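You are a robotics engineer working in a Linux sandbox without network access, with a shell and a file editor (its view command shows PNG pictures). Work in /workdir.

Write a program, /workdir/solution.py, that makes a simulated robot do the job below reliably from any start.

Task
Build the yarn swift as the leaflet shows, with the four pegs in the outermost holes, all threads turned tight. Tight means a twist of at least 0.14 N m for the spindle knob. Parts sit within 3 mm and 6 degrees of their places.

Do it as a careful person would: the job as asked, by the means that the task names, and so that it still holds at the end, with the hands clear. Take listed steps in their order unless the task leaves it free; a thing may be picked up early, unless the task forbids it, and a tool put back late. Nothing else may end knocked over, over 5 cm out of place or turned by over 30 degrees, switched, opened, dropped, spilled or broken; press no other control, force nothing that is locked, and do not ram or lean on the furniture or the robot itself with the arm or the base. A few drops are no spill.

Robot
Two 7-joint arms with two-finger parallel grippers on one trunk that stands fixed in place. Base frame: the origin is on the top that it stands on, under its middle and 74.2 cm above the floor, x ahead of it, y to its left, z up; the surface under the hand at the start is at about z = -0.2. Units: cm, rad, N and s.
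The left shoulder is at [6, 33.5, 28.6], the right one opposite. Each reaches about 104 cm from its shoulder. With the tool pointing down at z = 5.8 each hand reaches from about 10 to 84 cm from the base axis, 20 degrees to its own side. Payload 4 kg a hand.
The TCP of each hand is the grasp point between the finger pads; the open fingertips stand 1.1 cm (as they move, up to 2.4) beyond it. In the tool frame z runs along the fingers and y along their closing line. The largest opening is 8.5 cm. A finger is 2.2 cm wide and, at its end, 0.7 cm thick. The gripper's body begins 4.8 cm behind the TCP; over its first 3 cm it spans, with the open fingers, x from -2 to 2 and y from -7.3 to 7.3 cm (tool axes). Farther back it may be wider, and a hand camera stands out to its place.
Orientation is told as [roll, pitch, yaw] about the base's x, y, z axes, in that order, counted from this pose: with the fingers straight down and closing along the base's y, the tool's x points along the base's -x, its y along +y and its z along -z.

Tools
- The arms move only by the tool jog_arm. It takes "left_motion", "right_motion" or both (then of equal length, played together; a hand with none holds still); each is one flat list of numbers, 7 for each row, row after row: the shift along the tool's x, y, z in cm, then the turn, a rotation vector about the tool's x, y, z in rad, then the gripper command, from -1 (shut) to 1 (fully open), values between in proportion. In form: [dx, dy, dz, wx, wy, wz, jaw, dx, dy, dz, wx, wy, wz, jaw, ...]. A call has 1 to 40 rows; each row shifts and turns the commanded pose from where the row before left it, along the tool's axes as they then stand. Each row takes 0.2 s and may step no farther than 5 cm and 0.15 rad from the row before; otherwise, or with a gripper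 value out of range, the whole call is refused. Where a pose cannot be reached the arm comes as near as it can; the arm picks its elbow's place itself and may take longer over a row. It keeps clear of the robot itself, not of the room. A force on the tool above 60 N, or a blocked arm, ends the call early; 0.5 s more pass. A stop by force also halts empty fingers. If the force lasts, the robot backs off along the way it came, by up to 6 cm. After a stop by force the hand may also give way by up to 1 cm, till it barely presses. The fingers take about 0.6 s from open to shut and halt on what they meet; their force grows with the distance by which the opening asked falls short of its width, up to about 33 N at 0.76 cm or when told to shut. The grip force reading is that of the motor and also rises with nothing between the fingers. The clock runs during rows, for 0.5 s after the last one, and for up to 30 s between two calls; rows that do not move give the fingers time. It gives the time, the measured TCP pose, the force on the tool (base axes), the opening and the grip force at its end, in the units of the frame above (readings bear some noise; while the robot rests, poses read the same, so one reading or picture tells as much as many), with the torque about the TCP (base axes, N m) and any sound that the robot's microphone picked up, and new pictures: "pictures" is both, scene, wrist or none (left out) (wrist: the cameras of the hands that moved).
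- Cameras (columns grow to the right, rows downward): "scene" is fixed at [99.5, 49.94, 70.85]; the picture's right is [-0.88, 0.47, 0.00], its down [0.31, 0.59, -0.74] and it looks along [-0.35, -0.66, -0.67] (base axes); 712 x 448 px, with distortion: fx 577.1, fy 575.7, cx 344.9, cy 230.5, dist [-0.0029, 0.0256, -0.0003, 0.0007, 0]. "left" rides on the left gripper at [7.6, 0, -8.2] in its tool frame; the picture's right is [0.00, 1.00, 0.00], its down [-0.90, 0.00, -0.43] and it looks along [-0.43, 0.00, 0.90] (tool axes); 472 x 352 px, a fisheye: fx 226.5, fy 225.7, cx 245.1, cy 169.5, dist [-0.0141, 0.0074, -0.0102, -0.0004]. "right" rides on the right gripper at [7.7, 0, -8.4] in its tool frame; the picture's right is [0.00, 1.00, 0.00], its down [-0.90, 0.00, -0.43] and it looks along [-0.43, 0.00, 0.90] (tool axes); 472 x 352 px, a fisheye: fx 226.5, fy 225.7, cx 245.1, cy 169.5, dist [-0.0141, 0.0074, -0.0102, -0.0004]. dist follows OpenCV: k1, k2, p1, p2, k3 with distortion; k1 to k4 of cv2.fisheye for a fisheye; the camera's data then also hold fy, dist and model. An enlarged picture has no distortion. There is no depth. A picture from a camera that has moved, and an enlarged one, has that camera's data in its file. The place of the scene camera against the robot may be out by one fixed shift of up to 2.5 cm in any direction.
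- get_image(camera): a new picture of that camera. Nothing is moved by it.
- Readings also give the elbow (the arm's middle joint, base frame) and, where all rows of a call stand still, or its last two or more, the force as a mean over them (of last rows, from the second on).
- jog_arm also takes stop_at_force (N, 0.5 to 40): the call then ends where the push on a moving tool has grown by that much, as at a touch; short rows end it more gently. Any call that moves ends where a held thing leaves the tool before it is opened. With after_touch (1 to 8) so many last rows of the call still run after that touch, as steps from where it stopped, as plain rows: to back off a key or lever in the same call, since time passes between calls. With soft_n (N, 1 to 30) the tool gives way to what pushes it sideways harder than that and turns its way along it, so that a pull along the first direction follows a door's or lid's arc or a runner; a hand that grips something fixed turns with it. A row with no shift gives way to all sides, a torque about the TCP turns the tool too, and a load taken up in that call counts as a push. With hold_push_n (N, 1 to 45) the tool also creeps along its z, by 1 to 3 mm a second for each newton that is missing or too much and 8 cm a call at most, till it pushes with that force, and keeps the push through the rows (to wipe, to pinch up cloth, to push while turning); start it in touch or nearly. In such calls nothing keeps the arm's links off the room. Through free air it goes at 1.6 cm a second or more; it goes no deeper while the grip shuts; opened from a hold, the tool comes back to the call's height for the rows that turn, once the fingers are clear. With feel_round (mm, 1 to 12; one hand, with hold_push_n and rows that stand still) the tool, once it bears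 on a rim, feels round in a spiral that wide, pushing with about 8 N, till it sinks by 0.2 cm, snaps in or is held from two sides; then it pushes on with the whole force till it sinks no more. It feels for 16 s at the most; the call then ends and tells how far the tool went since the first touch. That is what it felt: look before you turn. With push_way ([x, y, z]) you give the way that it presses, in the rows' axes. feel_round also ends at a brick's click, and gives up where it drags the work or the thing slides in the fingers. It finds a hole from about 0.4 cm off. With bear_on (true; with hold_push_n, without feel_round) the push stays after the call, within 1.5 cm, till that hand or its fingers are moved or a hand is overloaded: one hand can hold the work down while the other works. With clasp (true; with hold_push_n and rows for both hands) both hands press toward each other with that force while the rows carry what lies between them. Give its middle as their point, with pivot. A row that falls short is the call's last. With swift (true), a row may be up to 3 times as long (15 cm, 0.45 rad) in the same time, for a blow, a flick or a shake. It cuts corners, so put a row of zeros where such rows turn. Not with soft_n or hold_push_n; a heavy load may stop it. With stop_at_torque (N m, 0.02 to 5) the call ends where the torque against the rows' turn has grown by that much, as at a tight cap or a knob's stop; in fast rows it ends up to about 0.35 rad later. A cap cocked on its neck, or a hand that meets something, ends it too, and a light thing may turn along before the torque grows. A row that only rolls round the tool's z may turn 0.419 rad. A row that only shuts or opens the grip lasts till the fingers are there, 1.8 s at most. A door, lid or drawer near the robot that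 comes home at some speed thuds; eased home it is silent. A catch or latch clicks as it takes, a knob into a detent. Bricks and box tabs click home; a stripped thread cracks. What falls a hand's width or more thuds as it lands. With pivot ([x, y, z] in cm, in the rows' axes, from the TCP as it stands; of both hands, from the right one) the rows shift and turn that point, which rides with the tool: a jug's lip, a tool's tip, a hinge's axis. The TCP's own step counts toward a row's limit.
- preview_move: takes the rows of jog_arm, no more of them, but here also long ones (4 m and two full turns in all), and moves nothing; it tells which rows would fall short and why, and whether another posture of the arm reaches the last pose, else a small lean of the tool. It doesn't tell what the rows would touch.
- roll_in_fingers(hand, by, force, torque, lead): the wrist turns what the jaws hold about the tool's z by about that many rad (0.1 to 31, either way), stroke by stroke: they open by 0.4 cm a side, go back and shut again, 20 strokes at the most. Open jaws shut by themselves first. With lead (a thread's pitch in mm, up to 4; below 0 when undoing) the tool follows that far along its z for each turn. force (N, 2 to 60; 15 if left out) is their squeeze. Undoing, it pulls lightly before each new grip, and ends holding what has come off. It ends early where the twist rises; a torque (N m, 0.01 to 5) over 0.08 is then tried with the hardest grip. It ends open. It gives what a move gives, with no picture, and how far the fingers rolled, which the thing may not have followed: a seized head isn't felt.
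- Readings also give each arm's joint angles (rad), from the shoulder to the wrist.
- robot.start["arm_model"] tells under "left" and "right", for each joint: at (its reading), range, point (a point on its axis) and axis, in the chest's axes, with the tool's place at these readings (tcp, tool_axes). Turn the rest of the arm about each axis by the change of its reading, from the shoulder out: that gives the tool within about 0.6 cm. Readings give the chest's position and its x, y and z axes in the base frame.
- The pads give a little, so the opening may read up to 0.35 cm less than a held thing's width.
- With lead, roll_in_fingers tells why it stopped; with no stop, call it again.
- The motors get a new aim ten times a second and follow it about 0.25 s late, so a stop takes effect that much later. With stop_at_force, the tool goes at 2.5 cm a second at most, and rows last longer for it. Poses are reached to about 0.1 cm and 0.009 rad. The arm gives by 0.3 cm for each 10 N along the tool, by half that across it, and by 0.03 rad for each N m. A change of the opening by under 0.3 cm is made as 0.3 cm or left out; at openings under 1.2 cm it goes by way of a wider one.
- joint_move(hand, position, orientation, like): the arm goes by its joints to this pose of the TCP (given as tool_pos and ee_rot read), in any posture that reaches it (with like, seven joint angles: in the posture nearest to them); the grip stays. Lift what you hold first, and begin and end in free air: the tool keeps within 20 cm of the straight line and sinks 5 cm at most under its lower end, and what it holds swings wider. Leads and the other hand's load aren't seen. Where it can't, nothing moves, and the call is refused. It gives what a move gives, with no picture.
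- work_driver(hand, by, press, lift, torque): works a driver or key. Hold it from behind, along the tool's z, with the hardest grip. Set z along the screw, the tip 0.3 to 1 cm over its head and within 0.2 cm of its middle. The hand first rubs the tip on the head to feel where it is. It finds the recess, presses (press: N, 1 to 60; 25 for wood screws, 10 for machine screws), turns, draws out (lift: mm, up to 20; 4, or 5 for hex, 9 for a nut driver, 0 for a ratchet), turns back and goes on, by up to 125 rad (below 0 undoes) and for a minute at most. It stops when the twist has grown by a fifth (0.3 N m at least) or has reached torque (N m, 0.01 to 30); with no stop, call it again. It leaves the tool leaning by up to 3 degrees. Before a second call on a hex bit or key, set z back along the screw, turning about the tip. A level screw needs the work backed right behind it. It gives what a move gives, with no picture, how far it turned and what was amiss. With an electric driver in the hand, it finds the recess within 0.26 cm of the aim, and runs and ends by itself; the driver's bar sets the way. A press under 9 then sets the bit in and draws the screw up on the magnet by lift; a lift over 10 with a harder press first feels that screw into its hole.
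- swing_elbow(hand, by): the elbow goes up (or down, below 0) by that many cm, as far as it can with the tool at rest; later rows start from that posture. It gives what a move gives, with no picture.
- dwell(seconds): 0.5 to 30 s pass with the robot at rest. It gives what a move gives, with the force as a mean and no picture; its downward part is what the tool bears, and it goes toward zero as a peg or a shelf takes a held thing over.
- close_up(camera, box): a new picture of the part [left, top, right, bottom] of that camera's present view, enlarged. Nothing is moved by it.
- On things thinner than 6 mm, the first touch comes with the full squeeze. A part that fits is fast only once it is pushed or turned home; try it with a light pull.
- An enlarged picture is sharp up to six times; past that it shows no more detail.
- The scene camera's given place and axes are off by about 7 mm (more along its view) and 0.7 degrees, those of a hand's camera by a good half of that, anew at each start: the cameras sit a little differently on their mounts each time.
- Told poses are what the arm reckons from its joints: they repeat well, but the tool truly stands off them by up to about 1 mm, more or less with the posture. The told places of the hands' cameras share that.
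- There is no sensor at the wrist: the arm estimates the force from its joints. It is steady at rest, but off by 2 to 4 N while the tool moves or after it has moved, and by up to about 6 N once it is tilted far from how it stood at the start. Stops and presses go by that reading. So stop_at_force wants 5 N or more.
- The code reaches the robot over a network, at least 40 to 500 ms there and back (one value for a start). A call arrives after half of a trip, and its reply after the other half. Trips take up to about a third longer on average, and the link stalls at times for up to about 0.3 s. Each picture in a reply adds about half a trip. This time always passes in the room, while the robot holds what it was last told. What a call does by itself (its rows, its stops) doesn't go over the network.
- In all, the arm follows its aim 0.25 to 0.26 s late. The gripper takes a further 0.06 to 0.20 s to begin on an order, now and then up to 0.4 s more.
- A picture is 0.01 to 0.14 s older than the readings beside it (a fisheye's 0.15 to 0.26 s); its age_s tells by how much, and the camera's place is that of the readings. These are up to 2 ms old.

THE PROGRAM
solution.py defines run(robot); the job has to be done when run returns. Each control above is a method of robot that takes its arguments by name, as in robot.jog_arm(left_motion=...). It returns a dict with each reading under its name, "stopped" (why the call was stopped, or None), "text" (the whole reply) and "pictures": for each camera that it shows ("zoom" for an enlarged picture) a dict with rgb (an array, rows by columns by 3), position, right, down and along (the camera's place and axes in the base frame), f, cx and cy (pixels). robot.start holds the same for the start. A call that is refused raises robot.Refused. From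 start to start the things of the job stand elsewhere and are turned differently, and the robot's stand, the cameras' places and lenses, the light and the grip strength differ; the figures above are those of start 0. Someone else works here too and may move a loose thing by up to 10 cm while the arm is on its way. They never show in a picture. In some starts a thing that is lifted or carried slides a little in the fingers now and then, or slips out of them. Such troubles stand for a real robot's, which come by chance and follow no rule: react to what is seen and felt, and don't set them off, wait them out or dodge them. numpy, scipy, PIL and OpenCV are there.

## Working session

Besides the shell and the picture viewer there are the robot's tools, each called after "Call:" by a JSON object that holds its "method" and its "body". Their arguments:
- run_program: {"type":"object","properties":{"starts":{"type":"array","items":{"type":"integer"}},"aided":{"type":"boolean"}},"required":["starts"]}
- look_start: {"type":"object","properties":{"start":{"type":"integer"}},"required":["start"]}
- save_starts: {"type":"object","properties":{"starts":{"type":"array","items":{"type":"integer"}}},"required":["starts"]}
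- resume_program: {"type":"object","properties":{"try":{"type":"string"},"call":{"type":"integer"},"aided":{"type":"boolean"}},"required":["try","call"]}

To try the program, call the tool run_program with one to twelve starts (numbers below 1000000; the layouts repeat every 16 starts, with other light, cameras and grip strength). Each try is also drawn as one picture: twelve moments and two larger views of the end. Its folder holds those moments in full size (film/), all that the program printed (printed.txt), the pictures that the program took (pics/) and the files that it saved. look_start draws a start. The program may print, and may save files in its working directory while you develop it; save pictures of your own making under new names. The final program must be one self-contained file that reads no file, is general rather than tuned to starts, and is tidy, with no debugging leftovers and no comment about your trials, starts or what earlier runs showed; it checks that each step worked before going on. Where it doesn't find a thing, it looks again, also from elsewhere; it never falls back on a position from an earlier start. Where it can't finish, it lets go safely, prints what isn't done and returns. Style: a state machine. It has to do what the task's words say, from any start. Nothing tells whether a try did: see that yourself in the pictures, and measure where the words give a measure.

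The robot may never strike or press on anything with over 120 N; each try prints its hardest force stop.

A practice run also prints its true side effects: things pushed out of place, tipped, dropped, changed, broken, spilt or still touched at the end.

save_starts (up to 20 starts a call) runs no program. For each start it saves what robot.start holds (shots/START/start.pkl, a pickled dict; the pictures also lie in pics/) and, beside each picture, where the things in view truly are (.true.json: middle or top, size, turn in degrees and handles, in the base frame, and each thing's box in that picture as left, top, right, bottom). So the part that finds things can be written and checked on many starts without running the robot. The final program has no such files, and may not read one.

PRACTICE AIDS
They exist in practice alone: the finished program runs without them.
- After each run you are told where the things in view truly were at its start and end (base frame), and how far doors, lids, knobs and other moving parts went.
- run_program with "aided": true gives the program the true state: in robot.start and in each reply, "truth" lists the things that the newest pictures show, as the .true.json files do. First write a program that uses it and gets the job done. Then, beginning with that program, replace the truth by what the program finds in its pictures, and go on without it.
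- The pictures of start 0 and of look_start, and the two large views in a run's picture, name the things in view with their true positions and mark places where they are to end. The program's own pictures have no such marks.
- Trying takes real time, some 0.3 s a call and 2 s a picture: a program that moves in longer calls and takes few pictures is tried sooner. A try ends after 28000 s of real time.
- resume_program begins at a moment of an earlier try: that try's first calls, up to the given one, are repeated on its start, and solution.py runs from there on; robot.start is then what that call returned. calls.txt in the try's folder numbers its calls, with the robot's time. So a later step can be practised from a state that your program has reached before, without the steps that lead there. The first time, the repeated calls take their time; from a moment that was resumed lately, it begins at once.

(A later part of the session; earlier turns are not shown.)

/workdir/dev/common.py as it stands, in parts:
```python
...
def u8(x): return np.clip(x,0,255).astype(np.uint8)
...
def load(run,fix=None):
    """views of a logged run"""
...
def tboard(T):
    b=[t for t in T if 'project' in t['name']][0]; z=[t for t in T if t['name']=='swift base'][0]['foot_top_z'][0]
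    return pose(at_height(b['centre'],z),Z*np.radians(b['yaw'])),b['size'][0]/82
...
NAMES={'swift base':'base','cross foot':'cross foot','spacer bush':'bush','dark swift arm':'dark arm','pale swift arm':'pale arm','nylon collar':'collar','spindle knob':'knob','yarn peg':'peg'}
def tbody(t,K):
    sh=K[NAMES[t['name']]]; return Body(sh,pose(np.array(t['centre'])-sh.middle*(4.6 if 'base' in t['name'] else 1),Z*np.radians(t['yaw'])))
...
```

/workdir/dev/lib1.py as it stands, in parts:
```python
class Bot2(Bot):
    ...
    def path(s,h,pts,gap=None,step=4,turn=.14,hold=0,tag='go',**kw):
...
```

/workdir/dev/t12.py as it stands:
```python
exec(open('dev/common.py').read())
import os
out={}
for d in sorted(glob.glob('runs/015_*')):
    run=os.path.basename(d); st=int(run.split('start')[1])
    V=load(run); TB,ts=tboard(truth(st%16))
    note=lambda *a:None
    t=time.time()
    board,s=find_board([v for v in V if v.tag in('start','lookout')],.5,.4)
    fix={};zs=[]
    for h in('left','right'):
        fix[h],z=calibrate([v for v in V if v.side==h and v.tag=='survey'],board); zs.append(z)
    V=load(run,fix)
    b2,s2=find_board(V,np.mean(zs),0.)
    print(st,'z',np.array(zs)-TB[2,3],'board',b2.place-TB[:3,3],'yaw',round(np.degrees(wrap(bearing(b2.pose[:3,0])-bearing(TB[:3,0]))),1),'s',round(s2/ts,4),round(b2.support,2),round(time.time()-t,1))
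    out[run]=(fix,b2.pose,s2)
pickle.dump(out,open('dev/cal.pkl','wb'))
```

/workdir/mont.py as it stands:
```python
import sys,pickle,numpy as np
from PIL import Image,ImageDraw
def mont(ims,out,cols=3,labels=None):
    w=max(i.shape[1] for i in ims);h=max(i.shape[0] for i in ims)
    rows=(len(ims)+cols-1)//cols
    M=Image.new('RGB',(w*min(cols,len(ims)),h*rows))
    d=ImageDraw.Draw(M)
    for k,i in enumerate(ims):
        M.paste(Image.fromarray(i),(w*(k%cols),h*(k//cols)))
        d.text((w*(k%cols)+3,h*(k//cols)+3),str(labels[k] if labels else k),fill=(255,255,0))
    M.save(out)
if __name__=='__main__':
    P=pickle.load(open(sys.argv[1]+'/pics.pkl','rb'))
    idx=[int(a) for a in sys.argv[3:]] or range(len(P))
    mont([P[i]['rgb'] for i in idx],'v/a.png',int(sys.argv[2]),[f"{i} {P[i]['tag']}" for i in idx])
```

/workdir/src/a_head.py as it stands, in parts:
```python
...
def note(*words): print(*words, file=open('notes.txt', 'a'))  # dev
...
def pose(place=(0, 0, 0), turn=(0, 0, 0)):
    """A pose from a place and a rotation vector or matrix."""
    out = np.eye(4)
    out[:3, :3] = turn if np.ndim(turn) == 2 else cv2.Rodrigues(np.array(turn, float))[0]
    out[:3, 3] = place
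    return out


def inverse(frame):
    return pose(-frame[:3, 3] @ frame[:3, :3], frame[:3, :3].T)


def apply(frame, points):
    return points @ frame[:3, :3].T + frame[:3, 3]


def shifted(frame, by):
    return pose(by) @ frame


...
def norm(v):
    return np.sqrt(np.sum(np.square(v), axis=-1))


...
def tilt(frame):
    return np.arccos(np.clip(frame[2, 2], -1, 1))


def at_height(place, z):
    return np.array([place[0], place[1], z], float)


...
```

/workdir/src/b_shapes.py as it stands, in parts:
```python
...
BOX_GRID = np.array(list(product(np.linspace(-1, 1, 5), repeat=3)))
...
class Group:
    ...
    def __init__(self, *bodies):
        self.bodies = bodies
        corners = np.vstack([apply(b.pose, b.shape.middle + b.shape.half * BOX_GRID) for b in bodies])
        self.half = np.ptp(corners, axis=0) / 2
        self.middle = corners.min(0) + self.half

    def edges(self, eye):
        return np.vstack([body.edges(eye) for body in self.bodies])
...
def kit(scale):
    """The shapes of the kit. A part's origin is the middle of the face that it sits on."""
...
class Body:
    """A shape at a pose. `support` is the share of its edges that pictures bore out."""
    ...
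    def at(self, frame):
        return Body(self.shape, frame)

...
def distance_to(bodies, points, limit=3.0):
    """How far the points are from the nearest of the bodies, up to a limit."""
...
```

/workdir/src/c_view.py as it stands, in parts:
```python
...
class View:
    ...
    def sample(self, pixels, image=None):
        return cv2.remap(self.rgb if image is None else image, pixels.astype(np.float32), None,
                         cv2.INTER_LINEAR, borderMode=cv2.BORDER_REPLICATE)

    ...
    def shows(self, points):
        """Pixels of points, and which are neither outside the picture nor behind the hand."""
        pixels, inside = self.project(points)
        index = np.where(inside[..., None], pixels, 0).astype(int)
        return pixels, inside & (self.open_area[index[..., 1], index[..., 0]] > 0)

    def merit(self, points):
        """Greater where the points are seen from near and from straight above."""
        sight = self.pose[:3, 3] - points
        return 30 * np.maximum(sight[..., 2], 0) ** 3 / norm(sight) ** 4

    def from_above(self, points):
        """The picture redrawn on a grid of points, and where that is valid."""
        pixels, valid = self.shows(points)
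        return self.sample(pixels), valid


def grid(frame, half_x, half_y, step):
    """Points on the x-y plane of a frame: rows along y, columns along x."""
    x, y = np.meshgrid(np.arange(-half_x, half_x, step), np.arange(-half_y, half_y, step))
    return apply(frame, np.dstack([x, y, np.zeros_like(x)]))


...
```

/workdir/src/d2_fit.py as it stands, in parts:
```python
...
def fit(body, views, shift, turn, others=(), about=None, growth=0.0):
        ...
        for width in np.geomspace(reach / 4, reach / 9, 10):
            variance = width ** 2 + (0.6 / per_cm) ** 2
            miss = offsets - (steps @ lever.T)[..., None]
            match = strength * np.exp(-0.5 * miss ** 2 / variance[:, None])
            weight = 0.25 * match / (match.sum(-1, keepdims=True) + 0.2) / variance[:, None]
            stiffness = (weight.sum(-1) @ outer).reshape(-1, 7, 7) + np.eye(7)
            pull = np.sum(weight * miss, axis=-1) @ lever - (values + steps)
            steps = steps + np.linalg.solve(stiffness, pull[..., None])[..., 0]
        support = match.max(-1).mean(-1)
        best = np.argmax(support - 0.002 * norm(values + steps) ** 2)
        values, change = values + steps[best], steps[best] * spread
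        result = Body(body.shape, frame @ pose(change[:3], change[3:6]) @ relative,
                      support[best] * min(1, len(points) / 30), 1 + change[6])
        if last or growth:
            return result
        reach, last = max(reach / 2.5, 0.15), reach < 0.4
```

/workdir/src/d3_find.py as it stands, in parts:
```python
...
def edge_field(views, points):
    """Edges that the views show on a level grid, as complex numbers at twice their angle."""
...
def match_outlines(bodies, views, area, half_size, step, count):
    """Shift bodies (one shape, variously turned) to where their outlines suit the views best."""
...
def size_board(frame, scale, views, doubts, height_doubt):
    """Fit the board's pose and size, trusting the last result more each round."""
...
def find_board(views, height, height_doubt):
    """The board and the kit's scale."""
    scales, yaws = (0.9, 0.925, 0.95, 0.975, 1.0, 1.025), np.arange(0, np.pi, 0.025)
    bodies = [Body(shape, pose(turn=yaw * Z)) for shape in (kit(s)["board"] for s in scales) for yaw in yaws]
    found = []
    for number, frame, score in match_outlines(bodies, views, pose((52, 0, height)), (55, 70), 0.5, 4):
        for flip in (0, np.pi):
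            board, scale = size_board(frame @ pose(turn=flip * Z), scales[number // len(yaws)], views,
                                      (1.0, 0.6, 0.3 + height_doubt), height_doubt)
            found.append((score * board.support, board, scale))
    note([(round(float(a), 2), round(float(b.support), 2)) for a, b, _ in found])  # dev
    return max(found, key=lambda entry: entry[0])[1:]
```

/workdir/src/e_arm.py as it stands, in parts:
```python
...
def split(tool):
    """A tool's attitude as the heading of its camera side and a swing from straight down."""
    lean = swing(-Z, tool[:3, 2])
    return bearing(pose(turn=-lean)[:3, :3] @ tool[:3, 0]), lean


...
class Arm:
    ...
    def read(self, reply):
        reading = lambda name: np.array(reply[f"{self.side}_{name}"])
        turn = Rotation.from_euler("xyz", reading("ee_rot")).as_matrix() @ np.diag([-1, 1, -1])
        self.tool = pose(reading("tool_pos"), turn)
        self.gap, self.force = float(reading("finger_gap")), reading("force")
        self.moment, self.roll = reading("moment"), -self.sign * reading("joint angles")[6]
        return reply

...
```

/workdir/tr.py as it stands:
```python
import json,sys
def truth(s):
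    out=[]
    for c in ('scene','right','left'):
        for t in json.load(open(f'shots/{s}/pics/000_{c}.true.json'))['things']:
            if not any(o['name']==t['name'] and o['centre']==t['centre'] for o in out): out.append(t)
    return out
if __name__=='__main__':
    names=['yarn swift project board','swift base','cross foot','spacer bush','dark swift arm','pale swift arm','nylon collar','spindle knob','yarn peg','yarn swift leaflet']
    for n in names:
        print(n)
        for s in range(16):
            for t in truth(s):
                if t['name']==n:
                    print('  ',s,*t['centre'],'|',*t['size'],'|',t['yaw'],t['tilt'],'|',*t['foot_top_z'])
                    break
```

```bash
cd /workdir && cat >> dev/common.py <<'E'
def surveyed(run):
    fix,B,s=pickle.load(open('/workdir/dev/cal.pkl','rb'))[run]
    return load(run,fix),B,s
def mosaic(V,frame,hx,hy,step=.1):
    pts=grid(frame,hx,hy,step); acc=0;w=1e-9
    for v in V:
        im,ok=v.from_above(pts); k=(ok*v.merit(pts)**6)[...,None]; acc=acc+k*im; w=w+k
    return u8(acc/w)[::-1]
E
python3 - <<'E'
exec(open('dev/common.py').read())
V,B,s=surveyed('015_start41'); TB,ts=tboard(truth(9))
pts=grid(TB,50,22,.1)
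f=edge_field(V,grid(TB,50,22,.5))
mont([mosaic(V,TB,50,22),cv2.resize(u8(np.abs(f)[::-1,:,None].repeat(3,2)*255),None,fx=5,fy=5)],'v/a.png',1)
E
```

```text
(no output)
```

View /workdir/v/a.png

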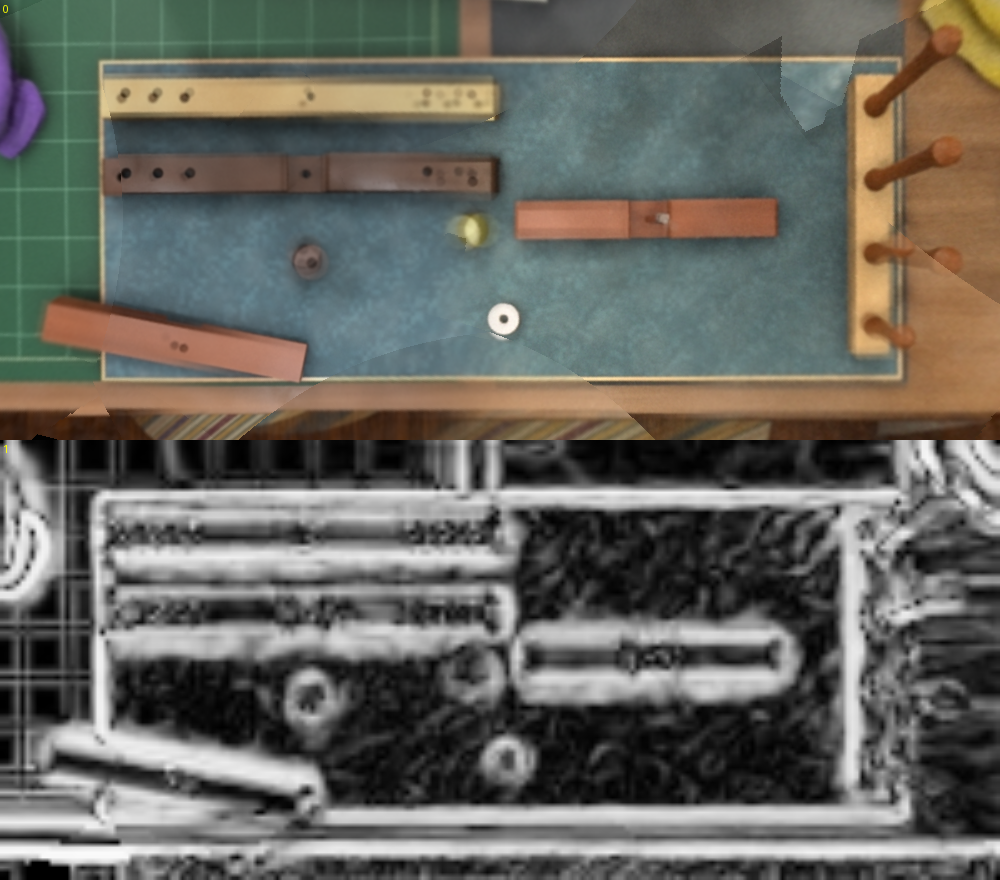

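```bash
cd /workdir && python3 - <<'E'
s=open('src/d3_find.py').read()
old=s[s.index("    found = []\n    for number, frame, score in match_outlines"):]
new='''    matches, found = match_outlines(bodies, views, pose((52, 0, height)), (55, 70), 0.5, 4), []
    for (number, frame, score), flip, slide in product(matches, (0, np.pi), (0, 2, 4)):
        if score > 0.75 * matches[0][2]:
            board, scale = size_board(frame @ pose(turn=flip * Z) @ pose(slide * X), scales[number // len(yaws)],
                                      views, (1.0, 0.6, 0.3 + height_doubt, 0.3), height_doubt)
            found.append((score * board.support, board, scale))
    note([(round(float(a), 2), round(float(b.support), 2)) for a, b, _ in found])  # dev
    return max(found, key=lambda entry: entry[0])[1:]


'''
open('src/d3_find.py','w').write(s.replace(old,new))
E
sed -i 's/    note=lambda \*a:None//' dev/t12.py; python3 dev/t12.py
```

```text
[(0.19, 0.43), (0.19, 0.43), (0.13, 0.3), (0.16, 0.36), (0.16, 0.35), (0.16, 0.35), (0.12, 0.37), (0.12, 0.37), (0.12, 0.37), (0.07, 0.22), (0.08, 0.23), (0.08, 0.23)]
calib 719 [0.034 0.196 0.228] [-2.717 -1.612 -2.973] 0.09334183134210172 0.023475798073080867
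calib 672 [ 0.429  0.268 -0.803] [ 0.81  -4.79   0.283] 0.04002059484705909 0.02141325675081518
[(0.22, 0.49), (0.22, 0.49), (0.15, 0.33), (0.16, 0.35), (0.16, 0.35), (0.17, 0.37), (0.12, 0.35), (0.12, 0.35), (0.11, 0.32), (0.07, 0.2), (0.07, 0.2), (0.07, 0.2), (0.11, 0.32), (0.1, 0.3), (0.1, 0.3), (0.07, 0.19), (0.07, 0.2), (0.07, 0.2)]
17 z [-0.107 -0.16 ] board [-0.049 -0.102 -0.133] yaw -0.0 s 1.002 0.49 29.1
[(0.19, 0.39), (0.19, 0.39), (0.15, 0.31), (0.18, 0.37), (0.17, 0.35), (0.17, 0.35), (0.14, 0.35), (0.14, 0.35), (0.13, 0.33), (0.13, 0.34), (0.13, 0.33), (0.13, 0.33)]
calib 538 [-0.511  0.09   0.604] [-5.159 -2.633  2.693] 0.008691696935661027 0.021272047651809345
calib 635 [ 0.577 -0.334 -0.263] [-7.679 -2.771  6.571] -0.07021025201789699 0.06588373759917587
[(0.25, 0.5), (0.25, 0.5), (0.18, 0.36), (0.19, 0.39), (0.19, 0.39), (0.19, 0.39)]
18 z [-0.091 -0.17 ] board [-0.018  0.065 -0.131] yaw 0.5 s 1.0014 0.5 16.8
[(0.21, 0.39), (0.21, 0.39), (0.19, 0.35), (0.19, 0.35), (0.18, 0.33), (0.19, 0.34)]
calib 863 [-0.022  0.07   0.318] [ 4.226  3.875 -1.034] 0.4084227657732014 0.02619678086701782
calib 607 [0.083 0.293 0.165] [-3.81  -0.822  1.331] 0.5391736608553179 0.036580621255854595
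[(0.27, 0.51), (0.27, 0.51), (0.18, 0.34), (0.19, 0.35), (0.19, 0.35), (0.2, 0.37)]
21 z [0.008 0.139] board [-0.034  0.002  0.074] yaw -0.1 s 0.9972 0.51 14.3
[(0.23, 0.42), (0.23, 0.42), (0.16, 0.3), (0.19, 0.34), (0.19, 0.34), (0.18, 0.33)]
calib 726 [ 0.088 -0.173 -0.017] [-1.561  5.164 -5.101] 0.6112505843334687 0.03376444510996457
calib 662 [-0.063  0.201  0.712] [ 3.407 -2.589  4.34 ] 0.773275434951602 0.03392788019118598
[(0.23, 0.47), (0.23, 0.47), (0.16, 0.34), (0.16, 0.34), (0.16, 0.34), (0.17, 0.35), (0.16, 0.35), (0.14, 0.31), (0.14, 0.31), (0.15, 0.34), (0.15, 0.34), (0.15, 0.35), (0.12, 0.31), (0.12, 0.31), (0.12, 0.31), (0.07, 0.19), (0.08, 0.2), (0.08, 0.2), (0.12, 0.31), (0.12, 0.31), (0.12, 0.32), (0.08, 0.2), (0.08, 0.2), (0.08, 0.2)]
23 z [0.011 0.173] board [0.039 0.001 0.092] yaw -0.2 s 0.997 0.47 32.2
[(0.18, 0.37), (0.18, 0.37), (0.13, 0.28), (0.15, 0.3), (0.15, 0.31), (0.14, 0.3), (0.11, 0.28), (0.11, 0.28), (0.09, 0.24), (0.11, 0.27), (0.11, 0.28), (0.12, 0.3)]
calib 793 [ 0.199 -0.576  0.363] [-1.287 -4.25   1.405] -0.02495531170269254 0.033178539218575054
calib 812 [ 0.383  0.31  -0.152] [  4.369 -12.837  -0.257] 0.12169130036771358 0.026145251460829577
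[(0.2, 0.43), (0.2, 0.43), (0.14, 0.3), (0.14, 0.3), (0.14, 0.3), (0.14, 0.3), (0.11, 0.3), (0.11, 0.3), (0.08, 0.2), (0.07, 0.19), (0.07, 0.19), (0.08, 0.21)]
24 z [-0.125  0.022] board [-0.169  0.014 -0.052] yaw -0.1 s 0.9979 0.43 24.3
[(0.16, 0.34), (0.16, 0.34), (0.16, 0.34), (0.16, 0.33), (0.17, 0.35), (0.17, 0.35)]
calib 764 [0.315 0.032 0.756] [0.977 7.09  4.582] 0.14424227296283632 0.04155409135831967
calib 486 [-0.423  0.455  0.183] [-4.    -2.662 -2.587] 0.09052791676259121 0.030063283543913855
[(0.29, 0.55), (0.29, 0.55), (0.21, 0.4), (0.22, 0.42), (0.22, 0.42), (0.24, 0.46)]
27 z [-0.056 -0.109] board [ 0.129 -0.012 -0.083] yaw 0.4 s 0.9981 0.55 15.0
[(0.21, 0.41), (0.21, 0.41), (0.17, 0.34), (0.15, 0.31), (0.15, 0.31), (0.17, 0.33), (0.16, 0.35), (0.15, 0.33), (0.15, 0.32), (0.15, 0.32), (0.15, 0.33), (0.15, 0.33)]
calib 728 [-0.141 -0.183  0.189] [ 3.104  3.18  -7.259] 0.4574444161394557 0.03397115049819632
calib 468 [-0.27   0.177 -0.415] [-1.186  2.298  4.988] 0.39224298053220646 0.023821434604619274
[(0.25, 0.5), (0.25, 0.5), (0.19, 0.39), (0.18, 0.37), (0.18, 0.37), (0.19, 0.39), (0.16, 0.35), (0.14, 0.3), (0.14, 0.3), (0.16, 0.34), (0.16, 0.34), (0.16, 0.34)]
29 z [-0.043 -0.108] board [-0.063  0.01  -0.075] yaw -0.0 s 0.9995 0.5 22.0
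[(0.14, 0.34), (0.18, 0.44), (0.18, 0.44), (0.15, 0.37), (0.15, 0.36), (0.15, 0.36)]
calib 822 [ 0.163 -0.559 -0.094] [-3.77  -8.055  6.831] 0.793546833546487 0.03258794423856326
calib 616 [ 0.14  -0.206  0.31 ] [ -3.32    1.485 -10.067] 0.7778323127580292 0.03642197733244679
[(0.2, 0.45), (0.24, 0.54), (0.24, 0.54), (0.18, 0.4), (0.18, 0.4), (0.18, 0.4)]
41 z [-0.006 -0.022] board [-0.01  -0.004 -0.014] yaw 0.2 s 0.9997 0.54 15.1
```

```bash
cd /workdir && sed -i 's/(0, np.pi), (0, 2, 4))/(0, np.pi), (0, 3))/' src/d3_find.py && cat >> src/d3_find.py <<'E'
def best_views(body, views, count=4):
    """The views that show a body best."""
    points = apply(body.pose, body.shape.middle + body.shape.half * BOX_GRID[::4])
    return sorted(views, key=lambda view: -np.mean(view.merit(points) * view.shows(points)[1]))[:count]


def resting(shape, turn):
    """A body, so turned, that rests on z = 0 with its middle over the origin."""
    frame = pose(turn=turn)
    return Body(shape, shifted(frame, -at_height(apply(frame, shape.middle), apply(frame, shape.skin)[:, 2].min())))


def sightings(shape, rolls, views, area, half_size, others):
    """Where a shape may lie in an area, rolled about its x by one of `rolls`; the likeliest first."""
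    found, long = [], shape.half.max()
    for roll in rolls:
        if isinstance(shape, Turned):
            yaws = np.arange(0, 2 * np.pi, 0.35 / long) if abs(np.sin(roll)) > 0.1 else [0]
        else:
            yaws = np.arange(0, np.pi, 0.5 / long)
        rolled = resting(shape, roll * X)
        bodies = [rolled.at(pose(turn=yaw * Z) @ rolled.pose) for yaw in yaws]
        guesses = [Body(shape, frame) for _, frame, _ in match_outlines(bodies, views, area, half_size, 0.25, 12)]
        for guess in [g for g in guesses if not overlaps(g, others)][:5]:
            seen = best_views(guess, views)
            for doubt in (0.6, 0.3):
                guess = fit(guess, seen, doubt, doubt / 2 / shape.half[[2, 0, 0]], others)
            found.append(guess)
    return sorted((body for body in found if not overlaps(body, others)), key=lambda body: -body.support)


def overlaps(body, others):
    core = apply(body.pose, body.shape.middle + 0.6 * body.shape.half * BOX_GRID)
    return np.mean(distance_to(others, core) < 0) > 0.1


E
python3 - <<'E'
s=open('/workdir/src/b_shapes.py').read()
s=s.replace('''        self.middle = corners.min(0) + self.half
''','''        self.middle = corners.min(0) + self.half
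        self.skin = corners
''')
open('/workdir/src/b_shapes.py','w').write(s)
E
cat > dev/t13.py <<'E'
exec(open('dev/common.py').read())
import os
for d in sorted(glob.glob('runs/015_*')):
    run=os.path.basename(d); st=int(run.split('start')[1])
    V,B,s=surveyed(run); K=kit(s); T={NAMES[t['name']]:t for t in truth(st%16) if t['name'] in NAMES}
    others=[]; print(st)
    for n in ('base','pale arm','dark arm','cross foot','collar','bush','knob'):
        t=time.time()
        f=sightings(K[n],(0,) if n not in('bush','knob') else (0,.5,np.pi/2),V,B,(50,24),others)
        b=f[0]; far=[x for x in f if norm(x.middle-b.middle)>1.2]
        print('  ',n.ljust(10),b.middle-T[n]['centre'],'tilt',round(np.degrees(tilt(b.pose))),T[n]['tilt'],'sup',round(b.support,2),'next',[round(float(x.support),2) for x in far[:2]],round(time.time()-t,1))
        others.append(b)
E
python3 dev/t13.py
```

```text
17
   base       [-0.025  0.046 -0.104] tilt 0 0 sup 0.57 next [0.34, 0.3] 2.8
   pale arm   [ 0.047 -0.017  0.029] tilt 2 0 sup 0.47 next [0.41, 0.38] 2.6
   dark arm   [ 0.09  -0.039  0.277] tilt 2 0 sup 0.4 next [0.33, 0.29] 2.3
   cross foot [ 0.308 -0.193  0.659] tilt 27 0 sup 0.43 next [] 0.6
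   collar     [ 0.099  0.151 -0.088] tilt 4 0 sup 0.41 next [0.4, 0.2] 1.8
   bush       [ 0.068 -0.007 -0.039] tilt 1 0 sup 0.48 next [0.41, 0.39] 4.3
   knob       [ -4.52  -39.385  -0.362] tilt 66 30 sup 0.32 next [0.3, 0.28] 3.3
18
   base       [-0.029  0.021 -0.051] tilt 0 0 sup 0.56 next [0.32, 0.31] 2.5
   pale arm   [-0.002  0.061 -0.182] tilt 2 0 sup 0.55 next [0.42, 0.41] 2.6
   dark arm   [ 0.005  0.002 -0.057] tilt 1 0 sup 0.43 next [0.32, 0.29] 2.7
   cross foot [-0.007 -0.022 -0.205] tilt 2 0 sup 0.52 next [] 0.7
   collar     [ 0.121 -0.056 -0.044] tilt 5 0 sup 0.49 next [0.45, 0.23] 1.7
   bush       [-0.039  0.036 -0.186] tilt 1 0 sup 0.49 next [0.32, 0.29] 4.0
   knob       [-0.013 -0.004 -0.212] tilt 2 0 sup 0.59 next [0.34, 0.3] 2.2
21
   base       [0.002 0.012 0.006] tilt 0 0 sup 0.53 next [0.32, 0.31] 3.1
   pale arm   [ 0.109  0.101 -0.042] tilt 1 0 sup 0.44 next [0.43, 0.34] 2.8
   dark arm   [ 0.066  0.016 -0.025] tilt 1 0 sup 0.44 next [0.35, 0.32] 2.8
   cross foot [-0.12  -0.143  0.152] tilt 1 0 sup 0.55 next [0.47, 0.41] 2.9
   collar     [ 0.16  -0.187  0.177] tilt 3 0 sup 0.44 next [0.18, 0.16] 1.7
   bush       [-5.766 -5.518 -1.987] tilt 13 0 sup 0.43 next [0.39, 0.39] 4.8
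   knob       [  0.304 -33.654   1.083] tilt 60 0 sup 0.56 next [0.54, 0.41] 3.1
23
   base       [-0.004 -0.023 -0.001] tilt 0 0 sup 0.52 next [0.3, 0.3] 3.3
   pale arm   [-0.047  0.086 -0.008] tilt 0 0 sup 0.42 next [0.4, 0.35] 2.5
   dark arm   [-0.04   0.032 -0.131] tilt 1 0 sup 0.42 next [0.3, 0.3] 2.6
   cross foot [-0.17  -0.124  0.093] tilt 11 13 sup 0.46 next [] 0.7
   collar     [-0.086  0.075  0.292] tilt 6 0 sup 0.38 next [0.35, 0.23] 1.9
   bush       [-0.017 -0.079  0.051] tilt 2 0 sup 0.44 next [0.38, 0.38] 4.3
   knob       [ 0.042 -0.007 -0.02 ] tilt 1 0 sup 0.56 next [0.37, 0.29] 3.4
24
   base       [-0.113  0.059 -0.249] tilt 0 0 sup 0.51 next [0.33, 0.32] 2.5
   pale arm   [  7.222 -11.382  -0.017] tilt 1 0 sup 0.49 next [0.49, 0.47] 2.4
   dark arm   [-7.341 11.449  0.043] tilt 2 0 sup 0.44 next [0.43, 0.35] 2.7Traceback (most recent call last):
  File "/workdir/dev/t13.py", line 10, in <module>
    b=f[0]; far=[x for x in f if norm(x.middle-b.middle)>1.2]
      ~^^^
IndexError: list index out of range
```

```bash
cd /workdir && cat > dev/t14.py <<'E'
exec(open('dev/common.py').read())
import os
ims=[]
for d in sorted(glob.glob('runs/015_*')):
    run=os.path.basename(d); st=int(run.split('start')[1])
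    V,B,s=surveyed(run)
    ims.append(mosaic(V,shifted(B,1.5*Z)@pose((-8,-2,0)),42,21,.125))
mont(ims,'v/a.png',2)
E
python3 dev/t14.py
```

```text
(no output)
```

View /workdir/v/a.png

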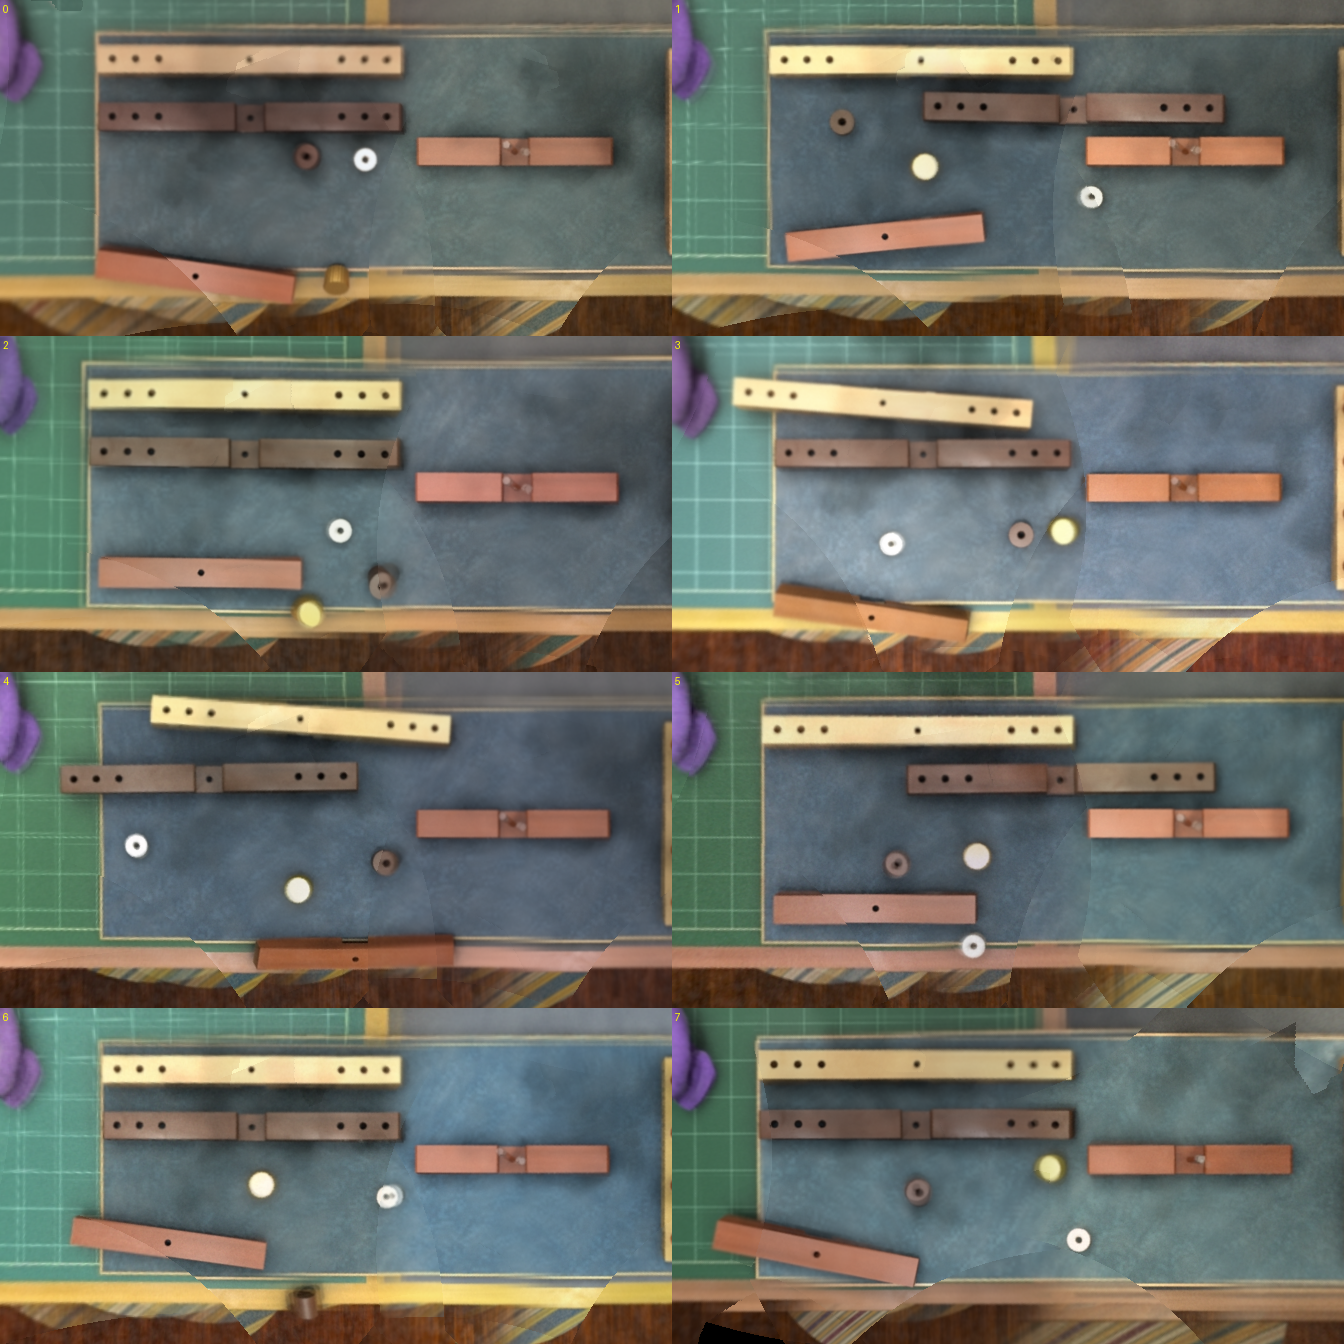

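```bash
cd /workdir && python3 - <<'E'
s=open('src/d2_fit.py').read()
s=s.replace('''        support = match.max(-1).mean(-1)
''','''        facing = across ** 2 + 0.001
        support = np.min(match.max(-1) @ facing / facing.sum(0), axis=1) / 2 + match.max(-1).mean(-1) / 2
''')
open('src/d2_fit.py','w').write(s)
s=open('src/d3_find.py').read()
s+='''def colour_of(body, views):
    """The colour within a body's outline, as brightness and as log ratios of red to green and green to blue."""
    points = apply(body.pose, 0.7 * body.shape.skin + 0.3 * body.shape.middle)
    seen = [view.sample(pixels[None])[0, shown] for view in views for pixels, shown in [view.shows(points)]]
    red, green, blue = np.vstack(seen + [np.zeros(3)]).T + 8
    return np.median([(red + green + blue) / 3, np.log(red / green), np.log(green / blue)], axis=1)


'''
open('src/d3_find.py','w').write(s)
E
cat > dev/t13.py <<'E'
exec(open('dev/common.py').read())
import os
C={}
for d in sorted(glob.glob('runs/015_*')):
    run=os.path.basename(d); st=int(run.split('start')[1])
    V,B,s=surveyed(run); K=kit(s); T={NAMES[t['name']]:t for t in truth(st%16) if t['name'] in NAMES}
    for n in ('base','pale arm','dark arm','cross foot','collar','bush','knob','peg'):
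        b=tbody(T[n],K)
        if n=='base': b=Body(K['cross foot'],pose(at_height(T[n]['centre'],B[2,3]),Z*np.radians(T[n]['yaw'])))
        for v in best_views(b,V,5): C.setdefault(n,[]).append(colour_of(b,[v]))
    b=Body(K['bush'],B@pose((15,-10,-1)))
    for v in best_views(b,V,8): C.setdefault('felt',[]).append(colour_of(b,[v]))
for n,c in C.items(): print(n.ljust(11),*np.percentile(c,[0,10,50,90,100],axis=0).T.round(2))
V=load('014_start10'); print([v.rgb.shape for v in V][-5:])
E
python3 dev/t13.py
```

```text
base        [ 93.11 103.78 141.02 168.57 187.72] [0.23 0.31 0.39 0.47 0.51] [0.07 0.12 0.23 0.33 0.43]
pale arm    [145.41 171.34 211.57 236.28 244.96] [0.   0.03 0.11 0.2  0.24] [0.15 0.21 0.29 0.35 0.41]
dark arm    [ 73.66  82.54 111.42 147.76 168.15] [0.12 0.14 0.21 0.28 0.3 ] [0.08 0.08 0.14 0.17 0.21]
cross foot  [107.38 117.71 148.48 172.51 194.17] [0.23 0.27 0.36 0.48 0.55] [0.1  0.14 0.22 0.4  0.42]
collar      [179.4  211.88 238.29 257.54 261.86] [-0.04 -0.01  0.01  0.03  0.06] [-0.01  0.    0.02  0.05  0.06]
bush        [ 42.47  84.64 109.59 133.15 174.57] [0.11 0.14 0.19 0.3  0.32] [0.01 0.05 0.1  0.21 0.26]
knob        [109.77 151.63 228.5  252.68 258.95] [-0.02  0.    0.02  0.21  0.28] [-0.05 -0.    0.32  0.63  0.7 ]
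peg         [  8.    49.61  75.51 100.18 119.58] [0.   0.38 0.52 0.56 0.6 ] [0.   0.29 0.48 0.61 0.69]
felt        [100.67 108.53 124.48 146.   158.66] [-0.27 -0.24 -0.14 -0.12 -0.08] [-0.13 -0.13 -0.04  0.03  0.04]
[(472, 472, 3), (472, 472, 3), (472, 472, 3), (472, 472, 3), (472, 472, 3)]
```

```bash
cd /workdir && python3 - <<'E'
exec(open('dev/common.py').read())
for st in range(16):
    T=truth(st); B,s=tboard(T); iB=inverse(B)
    l=[t for t in T if 'leaflet' in t['name']][0]
    c=apply(iB@pose(l['centre'],Z*np.radians(l['yaw'])),np.array(l['size'])/2*np.array([[1,1,1],[1,-1,1],[-1,1,1],[-1,-1,1]]))
    c=c[np.argsort(c[:,1])][:2]
    o=[(t['name'][:6],apply(iB,np.array(t['centre'])).round(),t.get('size')) for t in T if t['name'] not in NAMES and 'leaflet' not in t['name'] and 'board' not in t['name']]
    print(st,round(s,3),(c[:,:2]-(0,16.5*s)).round(1).tolist(),round(c[0,2]),o[:2] if st<4 else '')
start,log=pickle.load(open('runs/014_start10/log.pkl','rb'))
print([k for k in start if k not in('pictures','text','truth')])
print(start['arm_model']['left']['range'])
E
cat dev/e5.py | head -40
```

```text
0 0.977 [[2.8, 5.6], [-38.3, 11.4]] 25 [('duster', array([56., 18.,  1.]), None)]
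1 0.943 [[-25.6, 6.0], [17.0, 9.0]] 26 []
2 0.944 [[6.5, 7.6], [-33.7, 13.2]] 25 [('duster', array([56., 18.,  1.]), None)]
3 0.939 [[6.5, 5.0], [-37.5, 10.4]] 27 []
4 0.956 [[10.5, 13.4], [-28.4, 14.1]] 24 
5 0.974 [[6.7, 6.3], [-35.0, 14.3]] 26 
6 0.963 [[-23.5, 7.1], [15.2, 11.2]] 24 
7 0.933 [[9.3, 5.4], [-34.0, 6.9]] 26 
8 0.932 [[-38.1, 4.2], [4.2, 11.0]] 26 
9 0.978 [[4.7, 5.8], [-35.2, 9.3]] 24 
10 0.937 [[-39.2, 3.4], [-0.4, 6.8]] 24 
11 0.966 [[-36.4, 3.5], [4.8, 9.3]] 25 
12 0.938 [[7.3, 3.5], [-31.1, 16.0]] 25 
13 0.93 [[-26.0, 5.4], [15.7, 15.1]] 26 
14 0.943 [[-40.4, 3.4], [3.2, 5.7]] 27 
15 0.993 [[-26.1, 10.5], [16.6, 13.5]] 26 
['stopped', 'time_s', 'left_tool_pos', 'left_ee_rot', 'left_force', 'left_moment', 'left_finger_gap', 'left_grip_force', 'left_joint angles', 'left_elbow', 'right_tool_pos', 'right_ee_rot', 'right_force', 'right_moment', 'right_finger_gap', 'right_grip_force', 'right_joint angles', 'right_elbow', 'chest position', 'chest axes', 'arm_model']
[[-3.05433, 3.05433], [-2.19911, 2.19911], [-3.05433, 3.05433], [0.03491, 2.53073], [-3.05433, 3.05433], [-2.04204, 2.04204], [-3.05433, 3.05433]]
def run(robot):
  b=Bot2(robot); h='right'
  try:
    b.go(h,None,rot(-3.1),turn=.14)
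    b.go(h,gap=5); b.rel(h,[0,0,8])
    b.path(h,yawpath(b.cmd[h][0],[60,-25,20],-3.1,-1,0,0))
    h='left'
    b.go(h,[58,22,22],rot(0)); b.pic(h)
    pegs=[b.thing('yarn peg',i) for i in range(4)]
    S=np.array(b.thing('swift base')['centre'])
    for k,(depth,ang) in enumerate(((3.3,45),(0.3,135))):
        t=pegs[k]; c=np.array(t['centre']); top=t['foot_top_z'][1]
        # find the hole
        H=S+17.3*unit(np.radians(ang))
        b.go(h,at(H,12)+[4,0,0],rot(0),gap=4)
        p=b.zoom_at(h,at(H,7.1),half=50,tag='hole')
        import cv2
        g=cv2.GaussianBlur(p['rgb'].astype(np.float32).sum(2),(0,0),2)
        b.go(h,at(c,top+4),gap=4.5)
        b.zoom_at(h,at(c,top-2),half=60,tag='peg')
        b.go(h,at(c,top-depth),step=1,stop_at_force=8)
        b.go(h,gap=0)
        b.go(h,at(c,top-depth+2.5),step=.3,stop_at_force=25)
        b.go(h,at(c,top-depth+12),step=2)
        b.pic(h,tag='held'); b.zoom_at(h,b.cmd[h][0]-[0,0,8-depth],tag='held'); b.tell('yarn peg')
        b.zoom_at('scene',b.cmd[h][0]-[0,0,3],half=30)
        b.go(h,at(H,top-depth+12),step=2)
        b.go(h,at(H,7.1+10.6-depth+.4),step=2)
        b.zoom_at(h,at(H,7.1),tag='over');b.tell('yarn peg','pale swift arm')
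        b.go(h,at(H,7.1+10.6-depth-2.2),step=.2,stop_at_force=5)
        b.zoom_at(h,at(H,7.1),tag='in');b.tell('yarn peg','pale swift arm','dark swift arm','swift base')
        b.go(h,gap=4.5); b.rel(h,[0,0,8]); b.pic(h);b.tell('yarn peg','pale swift arm','dark swift arm','swift base')
        b.go(h,at(S+17.3*unit(np.radians(135)),22)+[4,0,0])
  finally:
    b.save()
```

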